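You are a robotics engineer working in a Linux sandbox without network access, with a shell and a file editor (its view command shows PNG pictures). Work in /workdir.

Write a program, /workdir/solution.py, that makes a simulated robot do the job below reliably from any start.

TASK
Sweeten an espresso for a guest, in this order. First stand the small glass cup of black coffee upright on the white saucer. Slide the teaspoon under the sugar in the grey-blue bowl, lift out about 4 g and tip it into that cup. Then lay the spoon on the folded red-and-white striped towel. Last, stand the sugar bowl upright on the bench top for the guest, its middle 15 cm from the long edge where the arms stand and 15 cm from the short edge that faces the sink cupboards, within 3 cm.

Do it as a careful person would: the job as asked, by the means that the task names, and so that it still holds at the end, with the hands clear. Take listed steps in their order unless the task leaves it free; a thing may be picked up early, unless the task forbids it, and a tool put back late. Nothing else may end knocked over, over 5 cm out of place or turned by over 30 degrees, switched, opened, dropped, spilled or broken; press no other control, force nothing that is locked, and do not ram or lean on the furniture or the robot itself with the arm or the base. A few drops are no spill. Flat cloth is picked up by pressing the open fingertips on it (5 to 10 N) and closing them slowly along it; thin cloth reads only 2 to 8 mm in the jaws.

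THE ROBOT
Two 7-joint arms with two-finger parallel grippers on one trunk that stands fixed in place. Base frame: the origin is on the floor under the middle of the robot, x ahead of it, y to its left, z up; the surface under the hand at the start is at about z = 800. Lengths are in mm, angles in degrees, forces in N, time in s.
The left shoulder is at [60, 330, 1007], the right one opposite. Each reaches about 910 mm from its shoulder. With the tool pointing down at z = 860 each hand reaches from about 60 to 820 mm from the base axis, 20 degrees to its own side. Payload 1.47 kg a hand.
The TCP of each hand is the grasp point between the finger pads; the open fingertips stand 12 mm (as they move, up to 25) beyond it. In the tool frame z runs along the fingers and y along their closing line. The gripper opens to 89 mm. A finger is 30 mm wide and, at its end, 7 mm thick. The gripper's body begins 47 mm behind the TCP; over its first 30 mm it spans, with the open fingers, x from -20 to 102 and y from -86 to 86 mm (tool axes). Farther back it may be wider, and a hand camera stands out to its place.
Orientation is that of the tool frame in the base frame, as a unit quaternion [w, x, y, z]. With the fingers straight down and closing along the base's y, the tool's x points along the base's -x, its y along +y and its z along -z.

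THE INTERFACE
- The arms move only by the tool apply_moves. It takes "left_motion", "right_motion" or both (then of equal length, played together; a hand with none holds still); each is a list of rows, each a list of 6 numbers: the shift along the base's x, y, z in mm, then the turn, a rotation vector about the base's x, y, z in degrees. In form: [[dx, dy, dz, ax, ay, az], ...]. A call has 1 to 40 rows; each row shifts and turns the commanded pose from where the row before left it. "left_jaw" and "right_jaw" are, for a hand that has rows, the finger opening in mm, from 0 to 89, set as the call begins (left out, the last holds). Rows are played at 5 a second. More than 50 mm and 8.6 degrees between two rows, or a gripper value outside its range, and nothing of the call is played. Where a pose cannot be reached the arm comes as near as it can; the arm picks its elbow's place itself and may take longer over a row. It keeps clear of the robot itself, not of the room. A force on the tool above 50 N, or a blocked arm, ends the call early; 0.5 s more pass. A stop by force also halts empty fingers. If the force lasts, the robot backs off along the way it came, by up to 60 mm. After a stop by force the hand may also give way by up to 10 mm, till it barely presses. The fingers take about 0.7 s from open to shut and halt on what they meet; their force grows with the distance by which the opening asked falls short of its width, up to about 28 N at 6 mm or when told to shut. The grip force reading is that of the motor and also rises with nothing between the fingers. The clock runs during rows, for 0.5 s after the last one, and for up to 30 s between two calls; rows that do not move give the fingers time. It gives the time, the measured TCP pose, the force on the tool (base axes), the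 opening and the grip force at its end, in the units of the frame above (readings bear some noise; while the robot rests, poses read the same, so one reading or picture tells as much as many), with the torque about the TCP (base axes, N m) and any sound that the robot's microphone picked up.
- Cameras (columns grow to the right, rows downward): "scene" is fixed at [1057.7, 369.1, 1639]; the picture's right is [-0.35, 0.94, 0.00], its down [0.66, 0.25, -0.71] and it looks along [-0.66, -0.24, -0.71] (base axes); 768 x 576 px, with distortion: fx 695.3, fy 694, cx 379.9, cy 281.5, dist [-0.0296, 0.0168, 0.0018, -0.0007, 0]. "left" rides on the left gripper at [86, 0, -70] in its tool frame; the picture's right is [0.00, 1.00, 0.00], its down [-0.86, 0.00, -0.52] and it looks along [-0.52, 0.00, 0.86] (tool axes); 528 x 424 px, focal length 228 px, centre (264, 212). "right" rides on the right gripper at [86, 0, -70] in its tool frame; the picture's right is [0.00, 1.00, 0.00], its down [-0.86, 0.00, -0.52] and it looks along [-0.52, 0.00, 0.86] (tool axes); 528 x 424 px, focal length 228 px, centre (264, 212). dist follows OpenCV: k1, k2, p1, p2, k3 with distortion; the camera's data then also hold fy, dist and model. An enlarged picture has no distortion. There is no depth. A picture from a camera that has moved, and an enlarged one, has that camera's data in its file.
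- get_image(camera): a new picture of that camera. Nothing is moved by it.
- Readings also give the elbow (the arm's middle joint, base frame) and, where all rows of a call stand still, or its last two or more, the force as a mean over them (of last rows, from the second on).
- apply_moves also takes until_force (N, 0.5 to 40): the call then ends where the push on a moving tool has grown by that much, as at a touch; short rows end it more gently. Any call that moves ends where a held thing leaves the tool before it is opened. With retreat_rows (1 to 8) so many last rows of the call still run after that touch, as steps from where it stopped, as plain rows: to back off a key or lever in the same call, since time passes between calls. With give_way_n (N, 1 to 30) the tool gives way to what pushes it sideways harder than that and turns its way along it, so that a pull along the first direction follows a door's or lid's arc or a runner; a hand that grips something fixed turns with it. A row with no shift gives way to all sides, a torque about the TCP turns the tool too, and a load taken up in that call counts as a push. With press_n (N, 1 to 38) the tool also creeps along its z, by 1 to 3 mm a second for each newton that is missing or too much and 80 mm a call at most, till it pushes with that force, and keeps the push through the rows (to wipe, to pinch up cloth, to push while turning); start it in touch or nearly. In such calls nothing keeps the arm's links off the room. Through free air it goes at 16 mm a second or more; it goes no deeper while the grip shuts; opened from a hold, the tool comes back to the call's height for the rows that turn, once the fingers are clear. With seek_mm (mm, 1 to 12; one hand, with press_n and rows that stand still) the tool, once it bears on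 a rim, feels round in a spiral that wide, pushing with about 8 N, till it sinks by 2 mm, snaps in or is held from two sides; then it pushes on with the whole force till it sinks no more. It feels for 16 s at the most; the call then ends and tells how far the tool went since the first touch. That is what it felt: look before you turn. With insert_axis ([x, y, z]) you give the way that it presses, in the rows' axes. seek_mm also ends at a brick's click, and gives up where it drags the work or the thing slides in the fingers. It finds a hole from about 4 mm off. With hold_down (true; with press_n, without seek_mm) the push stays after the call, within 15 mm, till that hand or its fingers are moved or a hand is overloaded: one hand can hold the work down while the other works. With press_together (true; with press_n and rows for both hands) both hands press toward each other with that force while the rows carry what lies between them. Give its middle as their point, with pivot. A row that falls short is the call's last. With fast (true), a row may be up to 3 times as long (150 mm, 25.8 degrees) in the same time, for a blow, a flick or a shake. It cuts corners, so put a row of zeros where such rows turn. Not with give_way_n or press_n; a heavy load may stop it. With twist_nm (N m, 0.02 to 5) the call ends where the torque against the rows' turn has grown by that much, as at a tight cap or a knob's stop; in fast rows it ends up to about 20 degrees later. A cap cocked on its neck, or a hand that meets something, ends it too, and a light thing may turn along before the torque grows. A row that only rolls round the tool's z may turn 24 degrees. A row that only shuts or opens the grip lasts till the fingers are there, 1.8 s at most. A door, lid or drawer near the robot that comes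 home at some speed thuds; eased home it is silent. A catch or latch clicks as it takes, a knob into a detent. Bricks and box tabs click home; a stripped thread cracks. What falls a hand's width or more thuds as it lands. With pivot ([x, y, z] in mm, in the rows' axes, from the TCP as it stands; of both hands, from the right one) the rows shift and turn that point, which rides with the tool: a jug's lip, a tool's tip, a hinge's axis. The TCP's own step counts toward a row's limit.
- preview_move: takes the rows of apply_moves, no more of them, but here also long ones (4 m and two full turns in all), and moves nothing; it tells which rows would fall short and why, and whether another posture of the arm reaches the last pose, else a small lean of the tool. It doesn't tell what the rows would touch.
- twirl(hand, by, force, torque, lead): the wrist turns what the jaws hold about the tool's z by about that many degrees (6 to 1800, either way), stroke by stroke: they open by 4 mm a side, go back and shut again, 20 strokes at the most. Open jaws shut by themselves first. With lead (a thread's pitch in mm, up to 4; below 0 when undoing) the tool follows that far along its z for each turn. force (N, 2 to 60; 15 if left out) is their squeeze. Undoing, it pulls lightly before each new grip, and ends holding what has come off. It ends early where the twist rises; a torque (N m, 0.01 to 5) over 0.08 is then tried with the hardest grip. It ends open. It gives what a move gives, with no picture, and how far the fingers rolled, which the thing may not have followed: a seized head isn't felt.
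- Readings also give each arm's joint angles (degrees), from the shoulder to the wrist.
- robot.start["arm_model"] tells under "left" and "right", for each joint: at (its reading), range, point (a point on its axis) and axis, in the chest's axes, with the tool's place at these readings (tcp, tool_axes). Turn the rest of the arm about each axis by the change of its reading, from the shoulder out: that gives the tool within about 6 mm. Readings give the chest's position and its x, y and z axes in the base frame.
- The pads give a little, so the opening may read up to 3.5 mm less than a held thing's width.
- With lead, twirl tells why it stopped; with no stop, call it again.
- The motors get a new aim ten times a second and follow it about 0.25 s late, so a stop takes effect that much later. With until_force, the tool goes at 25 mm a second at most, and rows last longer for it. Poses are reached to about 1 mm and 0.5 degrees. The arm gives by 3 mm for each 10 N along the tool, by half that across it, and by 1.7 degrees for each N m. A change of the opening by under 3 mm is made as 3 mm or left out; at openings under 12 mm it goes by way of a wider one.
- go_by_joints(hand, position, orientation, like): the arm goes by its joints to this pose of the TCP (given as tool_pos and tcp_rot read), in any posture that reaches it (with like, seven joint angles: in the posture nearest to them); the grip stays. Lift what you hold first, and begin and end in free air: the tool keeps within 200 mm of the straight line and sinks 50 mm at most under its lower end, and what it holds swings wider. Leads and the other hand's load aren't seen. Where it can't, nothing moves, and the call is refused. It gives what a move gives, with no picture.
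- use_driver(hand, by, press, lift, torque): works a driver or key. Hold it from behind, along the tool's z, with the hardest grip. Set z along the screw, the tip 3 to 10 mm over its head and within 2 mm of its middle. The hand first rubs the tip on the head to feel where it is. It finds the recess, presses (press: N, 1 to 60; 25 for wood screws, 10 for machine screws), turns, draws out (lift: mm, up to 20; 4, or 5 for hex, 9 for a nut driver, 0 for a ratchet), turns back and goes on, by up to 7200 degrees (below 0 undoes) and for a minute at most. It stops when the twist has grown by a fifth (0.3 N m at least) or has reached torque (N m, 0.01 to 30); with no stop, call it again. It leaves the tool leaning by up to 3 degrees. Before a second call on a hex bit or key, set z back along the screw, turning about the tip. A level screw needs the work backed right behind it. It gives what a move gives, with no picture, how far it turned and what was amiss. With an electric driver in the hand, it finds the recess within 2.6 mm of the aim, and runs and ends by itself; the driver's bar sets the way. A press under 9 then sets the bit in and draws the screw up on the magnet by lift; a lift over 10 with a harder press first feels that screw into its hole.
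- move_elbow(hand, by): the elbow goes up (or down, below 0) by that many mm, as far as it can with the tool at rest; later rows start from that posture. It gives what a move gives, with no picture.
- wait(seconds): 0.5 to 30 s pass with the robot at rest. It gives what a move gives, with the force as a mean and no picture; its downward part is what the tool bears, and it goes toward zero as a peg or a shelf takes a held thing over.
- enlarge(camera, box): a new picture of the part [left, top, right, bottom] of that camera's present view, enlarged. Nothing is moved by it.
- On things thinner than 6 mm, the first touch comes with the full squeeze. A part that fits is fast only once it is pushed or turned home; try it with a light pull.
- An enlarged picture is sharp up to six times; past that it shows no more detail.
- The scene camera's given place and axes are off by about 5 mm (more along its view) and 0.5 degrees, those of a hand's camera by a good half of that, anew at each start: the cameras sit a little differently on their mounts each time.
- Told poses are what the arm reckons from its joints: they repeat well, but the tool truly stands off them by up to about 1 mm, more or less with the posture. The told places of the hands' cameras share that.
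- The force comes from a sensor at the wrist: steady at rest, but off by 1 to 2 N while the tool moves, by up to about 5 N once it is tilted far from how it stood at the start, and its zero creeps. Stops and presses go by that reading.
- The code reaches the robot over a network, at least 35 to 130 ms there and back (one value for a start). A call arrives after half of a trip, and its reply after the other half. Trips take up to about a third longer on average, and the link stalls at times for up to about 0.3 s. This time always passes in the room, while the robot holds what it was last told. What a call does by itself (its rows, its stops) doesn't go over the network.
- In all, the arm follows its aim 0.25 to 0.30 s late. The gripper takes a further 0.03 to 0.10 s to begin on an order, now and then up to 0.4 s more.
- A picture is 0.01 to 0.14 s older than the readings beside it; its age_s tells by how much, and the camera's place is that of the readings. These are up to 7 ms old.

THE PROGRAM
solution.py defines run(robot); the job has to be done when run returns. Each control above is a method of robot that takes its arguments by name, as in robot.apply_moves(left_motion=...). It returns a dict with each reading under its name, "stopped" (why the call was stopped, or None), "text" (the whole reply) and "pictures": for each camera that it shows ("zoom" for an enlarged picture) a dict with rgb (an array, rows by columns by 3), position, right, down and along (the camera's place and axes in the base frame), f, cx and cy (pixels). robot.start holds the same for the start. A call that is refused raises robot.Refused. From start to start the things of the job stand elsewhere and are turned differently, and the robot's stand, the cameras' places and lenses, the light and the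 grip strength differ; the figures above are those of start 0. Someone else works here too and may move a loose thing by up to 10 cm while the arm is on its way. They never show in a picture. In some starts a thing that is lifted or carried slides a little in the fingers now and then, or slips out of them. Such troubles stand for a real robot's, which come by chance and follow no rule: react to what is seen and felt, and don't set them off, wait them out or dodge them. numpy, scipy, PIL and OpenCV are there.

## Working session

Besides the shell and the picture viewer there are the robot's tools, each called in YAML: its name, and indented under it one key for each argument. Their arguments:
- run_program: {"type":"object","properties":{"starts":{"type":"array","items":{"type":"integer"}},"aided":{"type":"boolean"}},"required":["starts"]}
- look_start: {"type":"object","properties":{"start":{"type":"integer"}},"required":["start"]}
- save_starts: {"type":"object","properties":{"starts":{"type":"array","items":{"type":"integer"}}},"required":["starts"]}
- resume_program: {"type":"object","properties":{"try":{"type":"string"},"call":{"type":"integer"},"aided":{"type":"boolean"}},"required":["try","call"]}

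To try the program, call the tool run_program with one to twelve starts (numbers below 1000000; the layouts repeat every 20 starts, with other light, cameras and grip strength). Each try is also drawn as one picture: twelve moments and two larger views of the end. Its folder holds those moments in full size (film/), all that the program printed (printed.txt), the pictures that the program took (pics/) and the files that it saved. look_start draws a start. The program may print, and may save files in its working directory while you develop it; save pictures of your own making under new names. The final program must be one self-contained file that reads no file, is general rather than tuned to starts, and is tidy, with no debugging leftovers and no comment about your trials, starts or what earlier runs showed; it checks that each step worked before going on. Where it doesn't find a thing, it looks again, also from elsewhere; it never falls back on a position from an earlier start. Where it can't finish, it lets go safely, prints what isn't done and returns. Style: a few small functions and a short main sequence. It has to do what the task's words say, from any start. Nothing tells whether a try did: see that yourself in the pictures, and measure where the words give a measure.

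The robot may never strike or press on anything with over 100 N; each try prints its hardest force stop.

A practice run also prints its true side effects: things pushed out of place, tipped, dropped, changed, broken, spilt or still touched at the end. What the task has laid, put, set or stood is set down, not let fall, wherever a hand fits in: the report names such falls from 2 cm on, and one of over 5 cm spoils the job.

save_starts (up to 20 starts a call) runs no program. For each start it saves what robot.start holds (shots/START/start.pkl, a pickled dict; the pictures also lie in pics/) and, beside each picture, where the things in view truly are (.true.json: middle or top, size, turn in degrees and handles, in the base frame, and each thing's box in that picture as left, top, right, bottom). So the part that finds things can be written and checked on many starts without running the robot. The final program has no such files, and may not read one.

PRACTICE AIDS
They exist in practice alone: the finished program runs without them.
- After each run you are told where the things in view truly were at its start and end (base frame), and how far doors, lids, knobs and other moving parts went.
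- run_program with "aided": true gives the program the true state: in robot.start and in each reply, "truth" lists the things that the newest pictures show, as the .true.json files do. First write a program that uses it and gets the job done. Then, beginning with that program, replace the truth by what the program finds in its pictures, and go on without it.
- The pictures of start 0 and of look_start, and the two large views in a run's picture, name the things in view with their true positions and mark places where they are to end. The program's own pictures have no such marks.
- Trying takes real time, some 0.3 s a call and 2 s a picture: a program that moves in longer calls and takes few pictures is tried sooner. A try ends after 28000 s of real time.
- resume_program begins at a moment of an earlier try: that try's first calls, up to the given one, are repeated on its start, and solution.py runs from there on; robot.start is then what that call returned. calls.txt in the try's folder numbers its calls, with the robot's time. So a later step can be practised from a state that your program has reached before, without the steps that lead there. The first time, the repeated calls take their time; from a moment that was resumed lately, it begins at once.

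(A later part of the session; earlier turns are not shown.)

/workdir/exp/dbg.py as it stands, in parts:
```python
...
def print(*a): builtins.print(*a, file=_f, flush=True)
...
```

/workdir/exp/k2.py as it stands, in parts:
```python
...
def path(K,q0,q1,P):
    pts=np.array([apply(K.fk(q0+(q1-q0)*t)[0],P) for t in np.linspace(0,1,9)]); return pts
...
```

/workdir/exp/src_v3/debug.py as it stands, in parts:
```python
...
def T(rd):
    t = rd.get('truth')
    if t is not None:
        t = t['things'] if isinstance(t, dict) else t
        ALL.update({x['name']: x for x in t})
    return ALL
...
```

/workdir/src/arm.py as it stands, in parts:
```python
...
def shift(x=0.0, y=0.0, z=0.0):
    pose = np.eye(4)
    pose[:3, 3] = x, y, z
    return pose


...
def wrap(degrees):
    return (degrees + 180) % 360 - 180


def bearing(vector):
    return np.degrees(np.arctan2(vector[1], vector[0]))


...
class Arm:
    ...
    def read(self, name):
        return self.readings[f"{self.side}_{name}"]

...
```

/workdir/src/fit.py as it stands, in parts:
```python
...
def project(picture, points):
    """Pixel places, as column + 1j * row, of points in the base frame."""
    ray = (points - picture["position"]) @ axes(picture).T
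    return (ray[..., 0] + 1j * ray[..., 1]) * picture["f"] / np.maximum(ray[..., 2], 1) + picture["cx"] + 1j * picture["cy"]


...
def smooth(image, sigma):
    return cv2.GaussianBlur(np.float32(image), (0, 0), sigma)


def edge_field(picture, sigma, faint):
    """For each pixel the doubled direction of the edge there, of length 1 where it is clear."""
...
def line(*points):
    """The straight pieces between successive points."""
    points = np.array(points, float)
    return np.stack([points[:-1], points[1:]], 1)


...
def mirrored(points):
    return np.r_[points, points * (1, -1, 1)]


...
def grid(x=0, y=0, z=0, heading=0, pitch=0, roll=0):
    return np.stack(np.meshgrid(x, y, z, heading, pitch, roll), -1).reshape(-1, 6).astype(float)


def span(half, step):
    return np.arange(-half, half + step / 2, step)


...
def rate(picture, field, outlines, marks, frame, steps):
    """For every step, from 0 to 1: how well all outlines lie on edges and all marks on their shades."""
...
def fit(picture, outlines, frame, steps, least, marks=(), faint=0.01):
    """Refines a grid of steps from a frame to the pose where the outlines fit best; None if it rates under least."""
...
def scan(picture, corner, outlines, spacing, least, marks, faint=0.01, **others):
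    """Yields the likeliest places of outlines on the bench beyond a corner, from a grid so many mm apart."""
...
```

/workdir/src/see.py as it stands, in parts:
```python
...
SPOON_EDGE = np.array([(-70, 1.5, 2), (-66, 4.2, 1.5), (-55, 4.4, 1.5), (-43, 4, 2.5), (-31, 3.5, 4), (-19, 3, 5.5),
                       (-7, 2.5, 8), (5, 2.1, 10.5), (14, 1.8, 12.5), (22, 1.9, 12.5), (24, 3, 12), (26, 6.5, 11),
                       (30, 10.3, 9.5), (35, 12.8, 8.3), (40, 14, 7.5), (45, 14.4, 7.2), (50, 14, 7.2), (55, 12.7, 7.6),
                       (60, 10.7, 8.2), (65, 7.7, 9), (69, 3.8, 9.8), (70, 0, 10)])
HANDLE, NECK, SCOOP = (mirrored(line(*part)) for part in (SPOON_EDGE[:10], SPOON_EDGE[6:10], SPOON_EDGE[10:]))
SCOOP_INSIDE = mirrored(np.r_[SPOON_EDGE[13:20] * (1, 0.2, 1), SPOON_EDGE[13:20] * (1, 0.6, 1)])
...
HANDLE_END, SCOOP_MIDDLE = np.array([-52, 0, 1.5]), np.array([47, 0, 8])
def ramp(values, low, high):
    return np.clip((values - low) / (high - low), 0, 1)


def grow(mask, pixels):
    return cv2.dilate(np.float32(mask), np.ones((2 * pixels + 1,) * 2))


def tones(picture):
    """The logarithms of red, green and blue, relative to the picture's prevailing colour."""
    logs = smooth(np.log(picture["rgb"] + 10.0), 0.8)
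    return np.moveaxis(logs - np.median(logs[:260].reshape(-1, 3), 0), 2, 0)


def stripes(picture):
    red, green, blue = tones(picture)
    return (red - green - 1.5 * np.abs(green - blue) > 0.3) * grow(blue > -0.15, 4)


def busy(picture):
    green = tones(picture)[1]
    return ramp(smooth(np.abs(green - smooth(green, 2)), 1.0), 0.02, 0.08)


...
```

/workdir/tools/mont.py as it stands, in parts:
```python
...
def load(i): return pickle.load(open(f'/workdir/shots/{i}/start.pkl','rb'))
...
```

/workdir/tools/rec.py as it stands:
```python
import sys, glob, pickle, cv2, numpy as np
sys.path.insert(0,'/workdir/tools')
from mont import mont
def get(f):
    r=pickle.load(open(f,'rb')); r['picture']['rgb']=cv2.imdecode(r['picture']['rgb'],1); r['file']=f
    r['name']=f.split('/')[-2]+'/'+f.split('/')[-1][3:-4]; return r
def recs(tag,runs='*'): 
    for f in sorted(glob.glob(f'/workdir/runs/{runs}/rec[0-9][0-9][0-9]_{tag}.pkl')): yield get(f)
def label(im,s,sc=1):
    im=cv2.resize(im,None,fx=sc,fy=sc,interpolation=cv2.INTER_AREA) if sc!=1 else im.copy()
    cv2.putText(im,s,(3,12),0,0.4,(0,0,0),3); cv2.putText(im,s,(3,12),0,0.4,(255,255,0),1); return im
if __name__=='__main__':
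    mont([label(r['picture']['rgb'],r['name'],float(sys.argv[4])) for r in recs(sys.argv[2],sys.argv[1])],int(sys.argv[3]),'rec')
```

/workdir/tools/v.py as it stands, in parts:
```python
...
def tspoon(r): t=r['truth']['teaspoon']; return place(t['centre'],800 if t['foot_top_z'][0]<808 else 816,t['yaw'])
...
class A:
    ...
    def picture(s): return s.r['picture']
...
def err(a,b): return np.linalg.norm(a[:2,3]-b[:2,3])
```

View /workdir/view/a.png

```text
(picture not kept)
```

```bash
cd /workdir && sed -n '/^def blur_for/,$p' src/fit.py | head -50; python - <<'E'
import sys; sys.path.insert(0,'tools')
from rec import *
import collections
for tag in ('spoon','spoonZ'):
    c=collections.Counter(); odd=[]
    for r in recs(tag):
        t=r['truth'].get('teaspoon')
        if t is None: continue
        c[r['name'].split('/')[0][:3], bool(r.get('calibrated'))]+=1
        if t['tilt']>8: odd.append((r['name'],t['tilt'],t['centre']))
    print(tag,dict(c)); 
    d=collections.defaultdict(list)
    for n,t,ce in odd: d[n.split('/')[0],t,tuple(ce)].append(n.split('/')[1][:3])
    for k,v in d.items(): print('  ',k,' '.join(v))
E
```

```text
def blur_for(picture, frame, millimetres):
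    return max(1.2, 0.4 * millimetres * picture["f"] / np.linalg.norm(frame[:3, 3] - picture["position"]))


def fit(picture, outlines, frame, steps, least, marks=(), faint=0.01):
    """Refines a grid of steps from a frame to the pose where the outlines fit best; None if it rates under least."""
    spread = np.array([values[1] - values[0] if len(values) > 2 else 0 for values in map(np.unique, steps.T)])
    chance = np.random.default_rng(0)
    for sigma in np.geomspace(blur_for(picture, frame, spread[:2].max()), 1.0, 5):
        scores = rate(picture, edge_field(picture, sigma, faint), outlines, marks, frame, steps)
        best = steps[np.argsort(-scores)[:60]]
        spread = spread * 0.55
        steps = np.r_[best, np.repeat(best, 25, 0) + chance.normal(size=(25 * len(best), 6)) * spread]
    x, y, z, heading, pitch, roll = best[0]
    log('   fit', round(scores.max(), 2), 'of', least, best[0])
    return frame @ place((x, y), z, heading, pitch) @ turn("x", roll) if scores.max() > least else None


def scan(picture, corner, outlines, spacing, least, marks, faint=0.01, **others):
    """Yields the likeliest places of outlines on the bench beyond a corner, from a grid so many mm apart."""
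    frame = place(picture["position"], BENCH)
    reach = 1.3 * (picture["position"][2] - BENCH)
    steps = grid(span(reach, spacing), span(reach, spacing), **others)
    points = apply(frame, steps[:, :3])
    steps = steps[sample(np.ones(picture["rgb"].shape[:2], bool), project(picture, points)) & (points[:, :2] > corner).all(1)]
    scores = rate(picture, edge_field(picture, blur_for(picture, frame, spacing), faint), outlines, marks, frame, steps)
    for _ in range(3 if len(steps) else 0):
        around = np.linalg.norm(steps[:, :2] - steps[scores.argmax(), :2], axis=1) < 45
        scores[around] = 0
        found = fit(picture, outlines, frame, steps[around], least, marks, faint)
        if found is not None:
            yield found
spoon {('016', False): 1, ('017', False): 5, ('020', False): 17, ('021', True): 58, ('024', True): 5, ('025', True): 1, ('027', True): 19, ('028', True): 49, ('029', True): 14, ('030', True): 14, ('031', True): 30}
   ('020_start125', 18, (462.0, -220.0, 807.0)) 021
   ('020_start125', 20, (629.0, -255.0, 817.0)) 035
   ('020_start131', 18, (455.0, -323.0, 807.0)) 023
   ('021_start131', 18, (473.0, -404.0, 807.0)) 100
   ('021_start131', 13, (529.0, -331.0, 807.0)) 107
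   ('021_start131', 13, (529.0, -332.0, 807.0)) 114
   ('021_start142', 18, (524.0, -326.0, 807.0)) 025
   ('021_start142', 18, (506.0, -257.0, 807.0)) 033
   ('021_start147', 18, (399.0, -148.0, 807.0)) 021 026 030 033 037 043 046 051 056 061 071 074 079 084 089 095 100 105 110 115 120 126 131 137 142 148 151
   ('024_start122', 14, (504.0, -347.0, 807.0)) 020
   ('027_start147', 13, (464.0, -210.0, 807.0)) 014
   ('027_start147', 13, (480.0, -270.0, 807.0)) 022
   ('027_start147', 13, (483.0, -271.0, 807.0)) 030
   ('027_start147', 13, (479.0, -274.0, 807.0)) 038
   ('027_start147', 18, (474.0, -275.0, 807.0)) 046
   ('027_start187', 13, (647.0, 286.0, 807.0)) 035 037 040 044 046 049 053 055 058
   ('028_start27', 13, (604.0, 218.0, 807.0)) 017 019 021 023 027 029 031 033 037 039 041 043 047 049 051 053 057 059 061 063
   ('028_start47', 18, (436.0, -207.0, 807.0)) 014
   ('028_start47', 13, (481.0, -272.0, 807.0)) 021
   ('029_start27', 36, (442.0, -166.0, 838.0)) 014 019 025 029 035 039 043 048 054 058
   ('029_start7', 13, (482.0, -273.0, 807.0)) 025
   ('030_start203', 18, (641.0, -403.0, 807.0)) 022
   ('030_start206', 13, (476.0, -281.0, 807.0)) 023
   ('030_start206', 13, (488.0, -270.0, 807.0)) 038
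   ('030_start209', 13, (437.0, -277.0, 807.0)) 047
   ('031_start213', 13, (463.0, -262.0, 807.0)) 021 024 028
   ('031_start215', 176, (452.0, -217.0, 808.0)) 041
spoonZ {('016', False): 5, ('017', False): 24, ('020', False): 73, ('021', True): 227, ('024', True): 23, ('025', True): 4, ('027', True): 51, ('028', True): 64, ('029', True): 55, ('030', True): 67, ('031', True): 82}
   ('017_start100', 11, (351.0, -267.0, 807.0)) 018
   ('017_start100', 13, (352.0, -267.0, 807.0)) 019 020 021
   ('017_start103', 18, (544.0, -404.0, 807.0)) 018
   ('017_start103', 13, (527.0, -427.0, 807.0)) 019 020 021
   ('020_start125', 18, (462.0, -220.0, 807.0)) 022 023 024 025
   ('020_start125', 20, (629.0, -255.0, 817.0)) 036 037 038 039
   ('020_start125', 18, (721.0, -235.0, 824.0)) 041
   ('020_start131', 17, (446.0, -311.0, 807.0)) 017
   ('020_start131', 18, (455.0, -322.0, 807.0)) 018 019 020
   ('020_start131', 18, (455.0, -323.0, 807.0)) 024 025 026 027
   ('021_start131', 17, (490.0, -381.0, 807.0)) 099
   ('021_start131', 13, (468.0, -412.0, 807.0)) 101 102 103 104
   ('021_start131', 13, (529.0, -331.0, 807.0)) 108 109 110 111
   ('021_start131', 13, (529.0, -332.0, 807.0)) 115 116 117 118
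   ('021_start142', 18, (524.0, -326.0, 807.0)) 026 027 028 029
   ('021_start142', 18, (506.0, -257.0, 807.0)) 034 035 036 037
   ('021_start147', 18, (399.0, -148.0, 807.0)) 020 022 023 027 028 029 031 032 034 038 039 040 041 042 044 045 047 048 052 053 054 055 057 058 062 063 064 065 066 067 068 069 070 072 073 075 076 080 081 082 083 085 086 090 091 092 093 094 096 097 101 102 103 104 106 107 111 112 113 114 116 117 121 122 123 124 125 127 128 132 133 134 135 136 138 139 143 144 145 146 147 149 150 152
   ('024_start122', 18, (517.0, -345.0, 807.0)) 019
   ('027_start147', 13, (464.0, -210.0, 807.0)) 015 016 017 018
   ('027_start147', 13, (480.0, -270.0, 807.0)) 023 024 025 026
   ('027_start147', 13, (483.0, -271.0, 807.0)) 031 032 033 034
   ('027_start147', 13, (479.0, -274.0, 807.0)) 039 040 041 042
   ('027_start147', 18, (474.0, -275.0, 807.0)) 047 048 049 050
   ('027_start187', 13, (647.0, 286.0, 807.0)) 036 038 039 041 045 047 048 050 054 056 057 059
   ('028_start27', 13, (604.0, 218.0, 807.0)) 018 020 022 024 028 030 032 034 038 040 042 044 048 050 052 054 058 060 062 064
   ('028_start47', 18, (436.0, -207.0, 807.0)) 015 016 017 018
   ('028_start47', 13, (481.0, -272.0, 807.0)) 022 023 024 025
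   ('029_start27', 36, (442.0, -166.0, 838.0)) 015 016 017 018 020 021 022 023 024 026 027 028 030 031 032 033 034 036 037 038 040 044 045 046 047 049 050 051 052 053 055 056 057 059 060 061 062 063 064 065
   ('029_start7', 13, (482.0, -273.0, 807.0)) 026 027 028 029
   ('030_start203', 18, (641.0, -403.0, 807.0)) 021 023 024 025 026
   ('030_start205', 18, (478.0, -278.0, 807.0)) 021 022 023
   ('030_start206', 13, (476.0, -281.0, 807.0)) 024 025 026 027
   ('030_start206', 13, (488.0, -270.0, 807.0)) 039 040 041 042
   ('030_start206', 13, (667.0, -152.0, 824.0)) 044
   ('030_start209', 13, (437.0, -277.0, 807.0)) 048 049 050 051
   ('030_start209', 13, (622.0, -73.0, 824.0)) 053
   ('031_start213', 13, (463.0, -262.0, 807.0)) 020 022 023 025 029 030 031 032
   ('031_start215', 176, (452.0, -217.0, 808.0)) 042 043 044 045
   ('031_start215', 176, (677.0, -99.0, 825.0)) 047
```

```bash
cd /workdir && cat > exp/u3.py <<'E'
exec(open('/workdir/tools/v.py').read())
import collections
# one wide picture per (run, spoon place, view), with the spoon in view or not
D=[]; seen=set()
for r in recs('spoon'):
    t=r['truth'].get('teaspoon')
    if t is None or r['name'][:3]<'017': continue
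    key=(r['name'].split('/')[0],tuple(np.round(np.array(t['centre'][:2])/15)),tuple(np.round(r['pose'][:3,3]/40)))
    if key in seen: continue
    seen.add(key); D.append(r['file'])
print(len(D)); pickle.dump(D,open('/workdir/exp/wide.pkl','wb'))
D=[]; seen=set()
for r in recs('spoonZ'):
    t=r['truth'].get('teaspoon')
    if t is None or r['name'][:3]<'021': continue
    key=(r['name'].split('/')[0],tuple(np.round(np.array(t['centre'][:2])/15)),tuple(np.round(r['pose'][:3,3]/15)),tuple(np.round(np.array([r['picture']['cx'],r['picture']['cy']])/100)))
    if key in seen: continue
    seen.add(key); D.append(r['file'])
print(len(D)); pickle.dump(D,open('/workdir/exp/close.pkl','wb'))
r=get(D[-1]); print({k:v for k,v in r['picture'].items() if k!='rgb'})
E
python exp/u3.py
cat > exp/u4.py <<'E'
exec(open('/workdir/tools/v.py').read())
sc=[]
def log(*a):
    if a[0]=='   fit': sc.append(float(a[1]))
def roughly(arm,picture):
    red, green, blue = tones(picture)
    striped = grow(stripes(picture), 1)
    dark = ramp(smooth(green, 1.5), -0.1, -0.45) * ramp(np.abs(red - blue), 0.6, 0.35) * (1 - striped)
    calm = np.maximum(ramp(green, -0.6, -0.3) * (1 - busy(picture)), grow(striped, 1))
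    half = line(*SPOON_EDGE[11:]) - SCOOP_MIDDLE*(1,0,0)
    margin = (SPOON_EDGE[11:] - SCOOP_MIDDLE*(1,0,0)) * (1.4, 1.65, 1)
    marks = [(dark, SCOOP_INSIDE- SCOOP_MIDDLE*(1,0,0)), (calm, margin), (calm, margin * (1, -1, 1))]
    return scan(picture, arm.corner, [half, half * (1, -1, 1), mirrored(line(*SPOON_EDGE[3:10]))- SCOOP_MIDDLE*(1,0,0)], 4, 0.0, marks, 0.1, heading=range(0, 360, 12))
D=pickle.load(open('/workdir/exp/wide.pkl','rb'))
for f in D[int(sys.argv[1])::int(sys.argv[2])]:
    r=get(f); T=tspoon(r)@shift(47,0,0); px=project(r['picture'],T[:3,3]); sc.clear(); t=time.time()
    if not r.get('calibrated'): continue
    C=list(roughly(A(r),r['picture']))
    e=[int(err(c,T)) for c in C]
    print(r['name'],int(px.real),int(px.imag),sc,e,'' if e[0]<15 else '<<<<', round(time.time()-t))
E
python exp/u4.py 0 2 > /tmp/a & python exp/u4.py 1 2 > /tmp/b; wait; sort /tmp/a /tmp/b | sed 's/_start//; s/_spoon//'
```

```text
107
337
{'position': array([ 723.75,   14.57, 1018.71]), 'right': array([ 0.46, -0.89, -0.  ]), 'down': array([-0.81, -0.42,  0.41]), 'along': array([-0.36, -0.19, -0.91]), 'f': 424.9, 'cx': 262.1, 'cy': 299.4, 'age_s': 0.113}
021122/016 377 175 [0.28, 0.11, 0.1] [2, 188, 244]  8
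021122/023 337 218 [0.23, 0.1, 0.08] [4, 332, 86]  7
021131/016 200 184 [0.12, 0.12, 0.11] [2, 442, 482]  7
021131/058 344 367 [0.16, 0.14, 0.08] [222, 246, 323] <<<< 3
021131/061 257 -72 [0.26, 0.2, 0.11] [263, 266, 268] <<<< 6
021131/075 336 219 [0.19, 0.11, 0.11] [1, 316, 327]  8
021131/100 414 73 [0.17, 0.17, 0.22] [187, 156, 6] <<<< 3
021142/018 374 176 [0.39, 0.11, 0.13] [3, 239, 248]  8
021142/025 335 198 [0.27, 0.13, 0.11] [0, 308, 166]  8
021142/033 291 193 [0.26, 0.12, 0.11] [1, 347, 360]  8
021147/016 186 199 [0.18, 0.18, 0.14] [2, 123, 495]  8
021147/021 446 50 [0.18, 0.17, 0.15] [143, 170, 77] <<<< 2
021147/026 145 151 [0.17, 0.15, 0.12] [1, 541, 113]  9
021147/030 538 217 [0.19, 0.17, 0.19] [214, 80, 214] <<<< 4
021147/033 499 122 [0.26, 0.2, 0.21] [287, 146, 213] <<<< 6
021147/046 470 182 [0.18, 0.18, 0.16] [218, 285, 79] <<<< 6
021147/095 447 180 [0.22, 0.15, 0.13] [261, 79, 147] <<<< 7
021147/137 451 173 [0.22, 0.13, 0.12] [263, 78, 150] <<<< 7
024122/016 379 175 [0.29, 0.11, 0.1] [2, 187, 241]  7
024122/020 326 237 [0.19, 0.16, 0.11] [81, 20, 186] <<<< 3
024122/023 312 196 [0.29, 0.24, 0.15] [108, 1, 68] <<<< 5
024131/016 200 182 [0.11, 0.1, 0.1] [478, 3, 443] <<<< 7
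024147/016 186 199 [0.2, 0.18, 0.13] [2, 106, 473]  8
025167/006 187 196 [0.23, 0.13, 0.2] [111, 477, 2] <<<< 7
027147/006 186 198 [0.2, 0.2, 0.13] [107, 1, 492] <<<< 9
027147/014 256 176 [0.32, 0.14, 0.16] [1, 380, 112]  9
027147/022 285 203 [0.32, 0.2, 0.14] [2, 179, 335]  8
027187/006 187 198 [0.23, 0.14, 0.12] [1, 124, 459]  8
027187/013 229 190 [0.32, 0.15, 0.12] [3, 109, 396]  9
027187/017 308 36 [0.18, 0.19, 0.2] [167, 194, 159] <<<< 3
027187/024 203 181 [0.34, 0.14, 0.14] [3, 424, 88]  8
027187/035 194 -212 [0.15, 0.15, 0.12] [562, 479, 584] <<<< 8
027187/037 14 68 [0.29, 0.18, 0.17] [423, 551, 309] <<<< 12
027187/040 -2200 -840 [0.01, 0.01, 0.0] [708, 699, 768] <<<< 3
02827/006 182 197 [0.23, 0.13, 0.13] [109, 485, 485] <<<< 8
02827/017 189 -164 [0.15, 0.18, 0.12] [591, 395, 512] <<<< 7
02827/019 45 112 [0.31, 0.23, 0.17] [342, 6, 231] <<<< 13
02827/021 387 -54 [0.12, 0.1, 0.11] [312, 458, 393] <<<< 10
02827/023 -112 203 [0.15, 0.12, 0.15] [448, 304, 447] <<<< 9
02847/006 187 198 [0.21, 0.17, 0.11] [111, 1, 462] <<<< 8
02847/014 245 176 [0.2, 0.17, 0.12] [3, 103, 393]  7
02847/021 288 202 [0.3, 0.19, 0.12] [2, 183, 316]  9
02847/032 216 -31 [0.2, 0.12, 0.1] [233, 454, 393] <<<< 8
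02847/034 143 184 [0.26, 0.23, 0.15] [176, 3, 234] <<<< 12
02847/040 141 184 [0.24, 0.24, 0.15] [169, 3, 234] <<<< 12
0287/006 187 199 [0.25, 0.16, 0.14] [120, 1, 481] <<<< 8
0287/017 181 -161 [0.22, 0.13, 0.13] [414, 630, 625] <<<< 7
0287/019 36 114 [0.2, 0.2, 0.18] [367, 580, 247] <<<< 13
0287/021 378 -63 [0.14, 0.14, 0.12] [419, 420, 427] <<<< 8
0287/023 -116 212 [0.18, 0.18, 0.12] [317, 318, 478] <<<< 8
02927/006 183 197 [0.21, 0.14, 0.11] [109, 482, 2] <<<< 7
02927/014 227 155 [0.35, 0.13, 0.13] [7, 65, 403]  7
02927/019 267 107 [0.19, 0.18, 0.15] [10, 10, 14]  1
0297/006 187 200 [0.23, 0.16, 0.12] [122, 1, 492] <<<< 8
0297/010 187 186 [0.35, 0.19, 0.15] [0, 114, 61]  3
0297/025 288 205 [0.26, 0.2, 0.1] [2, 183, 222]  7
030200/016 134 208 [0.24, 0.16, 0.13] [113, 553, 518] <<<< 8
030201/017 274 232 [0.13, 0.15, 0.12] [358, 4, 414] <<<< 7
030203/017 359 174 [0.29, 0.14, 0.12] [4, 163, 254]  7
030203/022 401 111 [0.34, 0.17, 0.19] [5, 118, 145]  2
030204/016 267 273 [0.26, 0.13, 0.13] [2, 469, 204]  8
030205/016 193 173 [0.22, 0.2, 0.11] [68, 2, 463] <<<< 7
030206/016 296 255 [0.17, 0.15, 0.12] [249, 2, 336] <<<< 7
030206/023 291 203 [0.23, 0.19, 0.1] [2, 187, 310]  7
030206/038 296 184 [0.2, 0.18, 0.11] [2, 178, 285]  7
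030208/016 361 174 [0.22, 0.18, 0.11] [2, 250, 204]  7
030208/023 360 178 [0.2, 0.19, 0.1] [246, 2, 239] <<<< 7
030209/024 205 237 [0.24, 0.24, 0.16] [154, 153, 1] <<<< 8
030209/041 250 217 [0.23, 0.15, 0.23] [165, 398, 165] <<<< 8
030209/047 270 197 [0.25, 0.17, 0.16] [178, 5, 353] <<<< 8
031212/016 266 112 [0.24, 0.18, 0.17] [5, 105, 130]  6
031213/016 207 147 [0.26, 0.1, 0.1] [4, 419, 398]  7
031213/021 74 161 [0.21, 0.22, 0.15] [89, 143, 1] <<<< 2
031213/024 109 144 [0.34, 0.24, 0.21] [1, 224, 155]  5
031213/028 221 194 [0.37, 0.16, 0.09] [3, 105, 404]  7
031213/036 281 207 [0.24, 0.15, 0.1] [0, 173, 332]  7
031214/016 214 272 [0.19, 0.18, 0.14] [4, 458, 490]  7
031214/020 279 261 [0.2, 0.11, 0.2] [43, 13, 43] <<<< 2
031214/023 330 297 [0.3, 0.13, 0.07] [116, 166, 303] <<<< 6
031214/027 179 221 [0.22, 0.17, 0.16] [167, 3, 488] <<<< 7
031215/024 200 158 [0.2, 0.15, 0.12] [2, 84, 453]  6
031215/041 255 180 [0.21, 0.12, 0.13] [2, 399, 116]  6
031216/016 284 176 [0.2, 0.11, 0.09] [3, 362, 185]  7
031217/016 256 298 [0.18, 0.18, 0.14] [219, 469, 372] <<<< 8
031218/016 292 155 [0.15, 0.13, 0.13] [260, 4, 175] <<<< 7
031218/018 315 269 [0.24, 0.19, 0.18] [103, 365, 388] <<<< 12
031218/020 348 264 [0.11, 0.11, 0.07] [386, 241, 321] <<<< 8
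031218/022 188 245 [0.22, 0.14, 0.12] [210, 143, 203] <<<< 8
031218/034 -68 102 [0.01, 0.01, 0.01] [203, 135, 303] <<<< 2Traceback (most recent call last):
  File "/workdir/exp/u4.py", line 20, in <module>
    print(r['name'],int(px.real),int(px.imag),sc,e,'' if e[0]<15 else '<<<<', round(time.time()-t))
                                                         ~^^^
IndexError: list index out of range
```

```bash
cd /workdir && cat > exp/u5.py <<'E'
exec(open('/workdir/tools/v.py').read())
ims=[]
def features(picture):
    red, green, blue = tones(picture)
    image=np.float32(np.log(picture['rgb']+10.0))
    spread=np.sqrt(smooth((green-smooth(green,4))**2,3))
    dark = ramp(smooth(green, 1.5), -0.1, -0.45) * ramp(np.abs(red - blue), 0.6, 0.35)
    return [np.dstack([dark,ramp(spread,0.05,0.35),stripes(picture)])*255]
for k in sys.argv[1:]:
    rr,k=k.split(':'); r=get(glob.glob(f'/workdir/runs/{rr}/rec{int(k):03d}_*.pkl')[0]); p=r['picture']
    ims.append(label(p['rgb'],r['name'],360/528)); ims+=[label(np.uint8(f),'',360/528) for f in features(p)]
ims+=[ims[0]*0]*(-len(ims)%4)
cv2.imwrite('/workdir/view/a.png',np.vstack([np.hstack(ims[k:k+4]) for k in range(0,len(ims),4)])[...,::-1])
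E
python exp/u5.py 030_start200:16 031_start218:16 021_start147:46 031_start217:16 030_start209:41 028_start47:34 024_start131:16 030_start201:17
```

```text
(no output)
```

View /workdir/view/a.png

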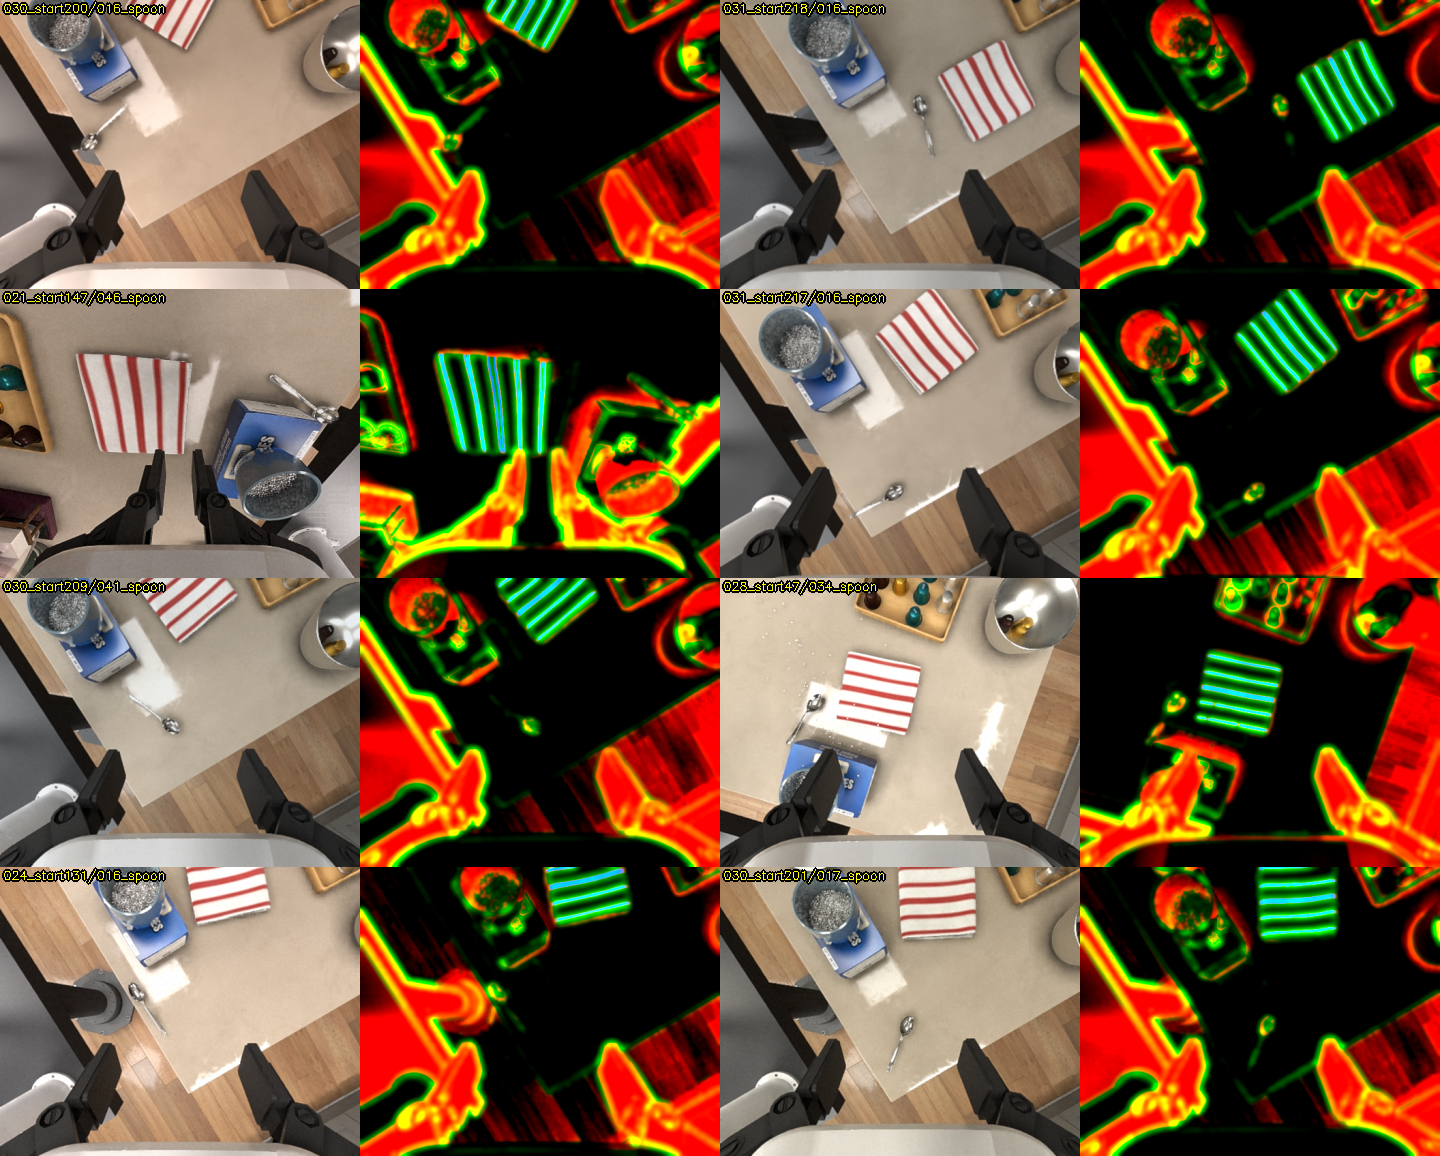

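```bash
cd /workdir && cat > exp/u6.py <<'E'
exec(open('/workdir/tools/v.py').read())
def cues(picture):
    red, green, blue = tones(picture)
    striped = stripes(picture); lively=busy(picture)
    spread = np.sqrt(smooth((green - smooth(green, 4)) ** 2, 2))
    grey = ramp(np.abs(smooth(red - blue,1.5)), 0.5, 0.3)
    shiny = ramp(spread, 0.05, 0.25) * grey * (1 - grow(striped, 2))
    dim = ramp(smooth(green, 1.5), 0.0, -0.25) * (1 - grow(striped, 1))
    notblack = ramp(smooth(green, 3), -1.1, -0.7)
    steel = lively * ramp(np.abs(red - blue), 0.45, 0.25) * ramp(smooth(green, 3), -0.95, -0.65) * (1 - grow(striped,1))
    calm = ramp(green, -0.9, -0.5) * np.maximum(1 - lively, grow(striped, 2))
    plain = ramp(green, -0.6, -0.3) * ramp(spread,0.15,0.05) * ramp(np.abs(red-blue),0.3,0.15)
    plain2=np.maximum(plain, grow(striped,6)*0.7)
    m=SPOON_EDGE[1::2] + (0, 10, 0); m2=SPOON_EDGE[1::2] + (0, 16, 0)
    oval=mirrored((SPOON_EDGE[12:]-(47,0,0))*(1.6,2,1)+(47,0,0))
    H=SPOON_EDGE[2:10] * (1, 0, 1)
    return dict(shiny=(shiny,SCOOP_INSIDE),dim=(dim,SCOOP_INSIDE),notblack=(notblack,SCOOP_INSIDE),steelS=(steel,SCOOP_INSIDE),steelH=(steel,H),greyH=(grey*notblack*(1-grow(striped,0)),H),
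      calm=(calm,mirrored(m)),plain=(plain,mirrored(m2)),plain2=(plain2,mirrored(m2)),oval=(plain2,oval),grey=(grey,SCOOP_INSIDE),
      greyAll=(ramp(np.abs(red-blue),0.4,0.2),np.r_[mirrored(m),SCOOP_INSIDE]))
OUT=dict(H=HANDLE,S=SCOOP,N=NECK,S1=SCOOP[:11],S2=SCOOP[11:],tip=mirrored(line(*SPOON_EDGE[17:])),heel=mirrored(line(*SPOON_EDGE[10:14])))
if __name__=='__main__':
  D=pickle.load(open('/workdir/exp/wide.pkl','rb')); rows=[]
  for f in D[int(sys.argv[1])::2]:
    r=get(f); p=r['picture']; T=tspoon(r); c=cues(p); a=A(r)
    if not r.get('calibrated') or p['position'][2]<1000: continue
    C=[]
    for marks in ([c['shiny'],c['plain2']],[c['steelS'],c['steelH'],c['dim'],c['calm']]):
        C+=list(scan(p,a.corner,[HANDLE[::2],SCOOP[::2]],5,0,marks,0.1,heading=range(0,360,10)))
    C.append(fit(p,[HANDLE[::2],SCOOP[::2]],T,grid(span(5,2.5),span(5,2.5),0,span(4,4)),0,[c['shiny'],c['plain2']],0.1))
    F=edge_field(p,1.0,0.1)
    for k,P in enumerate(C):
        v={n:rate(p,F,[o],(),P,grid())[0] for n,o in OUT.items()}
        v.update({n:rate(p,F,[],[m],P,grid())[0] for n,m in c.items()})
        rows.append((r['name'],k,err(P,T),abs(wrap(bearing(P[:2,0])-bearing(T[:2,0]))),project(p,T[:3,3]),v))
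  pickle.dump(rows,open(f'/workdir/exp/cues{sys.argv[1]}.pkl','wb'))
E
python exp/u6.py 0 & python exp/u6.py 1; wait
cat > exp/u7.py <<'E'
import pickle,numpy as np
from scipy.optimize import minimize
np.set_printoptions(precision=2,suppress=True,linewidth=200)
R=pickle.load(open('/workdir/exp/cues0.pkl','rb'))+pickle.load(open('/workdir/exp/cues1.pkl','rb'))
N=list(R[0][5])
pos=[r for r in R if r[1]==6 and 20<r[4].real<508 and 20<r[4].imag<330 and r[5]['S']>0.2]; neg=[r for r in R if r[2]>40]
P=np.array([[r[5][n] for n in N] for r in pos]); Q=np.array([[r[5][n] for n in N] for r in neg]); print(len(P),len(Q))
for i,n in enumerate(N): print(f'{n:9}',np.percentile(P[:,i],[2,10,50]),np.percentile(Q[:,i],[10,50,90]))
X=np.log(np.r_[P,Q]+0.02); y=np.r_[np.ones(len(P)),-np.ones(len(Q))]
for lam in (0.3,1.0):
    f=lambda w:np.logaddexp(0,-y*(X@w[:-1]+w[-1])).sum()+lam*w[:-1].sum()
    w=minimize(f,np.zeros(len(N)+1),bounds=[(0,None)]*len(N)+[(None,None)]).x
    print({n:round(v,1) for n,v in zip(N,w) if v>0.05}); s=X@w[:-1]+w[-1]; print(np.sort(s[y>0])[:8],np.sort(s[y<0])[-8:])
print([pos[i][0] for i in np.argsort(s[y>0])[:6]])
E
python exp/u7.py
```

```text
Traceback (most recent call last):
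  File "/workdir/exp/u6.py", line 32, in <module>
    v={n:rate(p,F,[o],(),P,grid())[0] for n,o in OUT.items()}
         ~~~~^^^^^^^^^^^^^^^^^^^^^
  File "<string>", line 300, in rate
  File "<string>", line 279, in posed
TypeError: 'NoneType' object is not subscriptable
Traceback (most recent call last):
  File "/workdir/exp/u6.py", line 32, in <module>
    v={n:rate(p,F,[o],(),P,grid())[0] for n,o in OUT.items()}
         ~~~~^^^^^^^^^^^^^^^^^^^^^
  File "<string>", line 300, in rate
  File "<string>", line 279, in posed
TypeError: 'NoneType' object is not subscriptable
Traceback (most recent call last):
  File "/workdir/exp/u7.py", line 4, in <module>
    R=pickle.load(open('/workdir/exp/cues0.pkl','rb'))+pickle.load(open('/workdir/exp/cues1.pkl','rb'))
                  ~~~~^^^^^^^^^^^^^^^^^^^^^^^^^^^^^^^
FileNotFoundError: [Errno 2] No such file or directory: '/workdir/exp/cues0.pkl'
```

```bash
cd /workdir && sed -i 's/span(4,4)),0,\[c/span(4,4)),-1,[c/; s/^    for k,P in enumerate(C):/    for k,P in zip([0]*(len(C)-1)+[6],C):/' exp/u6.py; python exp/u6.py 0 & python exp/u6.py 1; wait; python exp/u7.py
```

```text
65 348
H         [0.31 0.43 0.56] [0.25 0.53 0.77]
S         [0.25 0.31 0.44] [0.17 0.31 0.44]
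N         [0.22 0.3  0.53] [0.33 0.61 0.79]
S1        [0.19 0.25 0.43] [0.08 0.41 0.53]
S2        [0.11 0.25 0.46] [0.07 0.29 0.46]
tip       [0.1  0.22 0.46] [0.04 0.21 0.44]
heel      [0.04 0.17 0.39] [0.01 0.16 0.31]
shiny     [0.73 0.77 0.87] [0.36 0.58 0.84]
dim       [0.4  0.47 0.61] [0.05 0.43 0.98]
notblack  [0.89 1.   1.  ] [0.71 1.   1.  ]
steelS    [0.69 0.81 0.92] [0.43 0.57 0.68]
steelH    [0.48 0.67 0.88] [0.12 0.62 1.  ]
greyH     [0.8 1.  1. ] [0.38 1.   1.  ]
calm      [0.65 0.74 0.95] [0.53 0.77 0.9 ]
plain     [0.4  0.6  0.92] [0.13 0.47 0.68]
plain2    [0.4  0.6  0.92] [0.43 0.67 0.82]
oval      [0.24 0.59 0.98] [0.35 0.76 0.83]
grey      [1. 1. 1.] [0.89 1.   1.  ]
greyAll   [0.92 0.96 0.99] [0.74 0.92 1.  ]
{'H': np.float64(0.7), 'N': np.float64(0.7), 'S1': np.float64(0.6), 'S2': np.float64(0.7), 'tip': np.float64(1.4), 'heel': np.float64(1.3), 'shiny': np.float64(7.1), 'dim': np.float64(0.7), 'steelS': np.float64(2.8), 'steelH': np.float64(1.5), 'plain': np.float64(2.9)}
[-6.29 -1.02 -0.22  0.22  0.55  1.52  1.6   1.94] [-1.46 -1.4  -1.38 -1.32 -1.14 -0.74 -0.36  1.34]
{'N': np.float64(0.6), 'S1': np.float64(0.1), 'S2': np.float64(0.4), 'tip': np.float64(1.3), 'heel': np.float64(1.2), 'shiny': np.float64(5.1), 'dim': np.float64(0.2), 'steelS': np.float64(2.2), 'steelH': np.float64(1.3), 'plain': np.float64(2.7)}
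[-5.83 -0.44 -0.44 -0.15 -0.11  0.92  1.1   1.33] [-1.39 -1.11 -1.01 -0.92 -0.82 -0.68 -0.45  0.62]
['031_start214/023_spoon', '028_start27/019_spoon', '030_start208/016_spoon', '029_start7/006_spoon', '031_start218/022_spoon', '021_start147/095_spoon']
```

```bash
cd /workdir && cat > exp/u8.py <<'E'
exec(open('/workdir/tools/v.py').read())
sc=[]
def log(*a):
    if a[0]=='   fit': sc.append(round(float(a[1]),2))
def roughly(arm,picture):
    red, green, blue = tones(picture)
    striped = stripes(picture)
    contrast = np.sqrt(smooth((green - smooth(green, 4)) ** 2, 2))
    grey = ramp(np.abs(smooth(red - blue, 1.5)), 0.5, 0.3) * ramp(smooth(green, 3), -1.0, -0.7) * (1 - grow(striped, 2))
    shiny = ramp(contrast, 0.05, 0.25) * grey
    plain = ramp(green, -0.6, -0.3) * ramp(contrast, 0.15, 0.05) * ramp(np.abs(red - blue), 0.3, 0.15)
    plain = np.maximum(plain, 0.5 * grow(striped, 6))
    marks = [(shiny, part) for part in np.split(SCOOP_INSIDE, 2)]+[(shiny*busy(picture), SCOOP_INSIDE), (busy(picture) * grey, SPOON_EDGE[2:10] * (1, 0, 1)),
             (plain, mirrored(SPOON_EDGE[1::2] + (0, 16, 0)))]
    return scan(picture, arm.corner, [HANDLE[::2], SCOOP[::2]], 5, -1, marks, 0.1, heading=range(0, 360, 10))
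D=pickle.load(open('/workdir/exp/wide.pkl','rb'))
for f in D[int(sys.argv[1])::int(sys.argv[2])]:
    r=get(f); T=tspoon(r); px=project(r['picture'],T[:3,3]); sc.clear(); t=time.time()
    if not r.get('calibrated') or not(0<px.real<528 and 0<px.imag<350): continue
    C=list(roughly(A(r),r['picture']))
    e=[int(err(c,T)) for c in C]
    print(r['name'],int(px.real),int(px.imag),int(r['picture']['position'][2]),sc,e,'' if e[0]<15 else '<<<<')
E
python exp/u8.py 0 2 > /tmp/a & python exp/u8.py 1 2 > /tmp/b; wait; sort /tmp/a /tmp/b | sed 's/_start//; s/_spoon//' > /tmp/c; wc -l /tmp/c; grep '<<' /tmp/c; grep -v '<<' /tmp/c | awk '{print $5,$6,$7}' | tr -d '[],' | sort -n | tr '\n' ';'
```

```text
77 /tmp/c
021147/021 416 156 920 [0.01, 0.01, 0.01] [211, 10, 105] <<<<
021147/030 503 193 962 [0.02, 0.02, 0.02] [247, 196, 181] <<<<
021147/033 471 89 1020 [0.02, 0.02, 0.04] [277, 294, 353] <<<<
02827/019 23 133 1147 [0.02, 0.02, 0.02] [330, 607, 0] <<<<
02927/019 273 179 891 [0.09, 0.04, 0.01] [134, 8, 104] <<<<
031213/021 86 263 918 [0.08, 0.06, 0.08] [165, 186, 165] <<<<
031214/023 300 294 1024 [0.04, 0.03, 0.03] [47, 240, 28] <<<<
0.01 0.01 0.01;0.03 0.01 0.0;0.03 0.01 0.01;0.04 0.01 0.02;0.05 0.03 0.01;0.06 0.01 0.01;0.07 0.02 0.02;0.08 0.04 0.03;0.11 0.04 0.04;0.11 0.05 0.05;0.11 0.07 0.07;0.12 0.02 0.02;0.12 0.04 0.02;0.12 0.06 0.04;0.13 0.02 0.04;0.15 0.01 0.02;0.15 0.02 0.02;0.16 0.04 0.02;0.16 0.05 0.02;0.17 0.03 0.03;0.18 0.04 0.02;0.18 0.04 0.03;0.18 0.05 0.05;0.19 0.04 0.06;0.2 0.04 0.04;0.2 0.04 0.06;0.2 0.05 0.05;0.21 0.04 0.03;0.21 0.09 0.06;0.22 0.03 0.06;0.22 0.06 0.06;0.22 0.07 0.03;0.22 0.17 0.08;0.23 0.04 0.04;0.24 0.01 0.04;0.24 0.04 0.01;0.24 0.11 0.06;0.25 0.02 0.03;0.25 0.03 0.03;0.25 0.03 0.03;0.25 0.09 0.03;0.26 0.04 0.04;0.26 0.06 0.05;0.27 0.02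 0.03;0.28 0.04 0.01;0.28 0.28 0.02;0.3 0.02 0.02;0.3 0.02 0.17;0.3 0.05 0.02;0.31 0.04 0.02;0.31 0.06 0.06;0.32 0.06 0.06;0.32 0.06 0.06;0.33 0.04 0.02;0.33 0.07 0.04;0.33 0.09 0.03;0.34 0.06 0.05;0.36 0.06 0.07;0.37 0.05 0.03;0.38 0.12 0.03;0.39 0.06 0.06;0.39 0.06 0.4;0.39 0.07 0.04;0.41 0.07 0.03;0.43 0.03 0.01;0.45 0.02 0.01;0.45 0.05 0.03;0.52 0.06 0.03;0.52 0.07 0.05;0.54 0.04 0.03;
```

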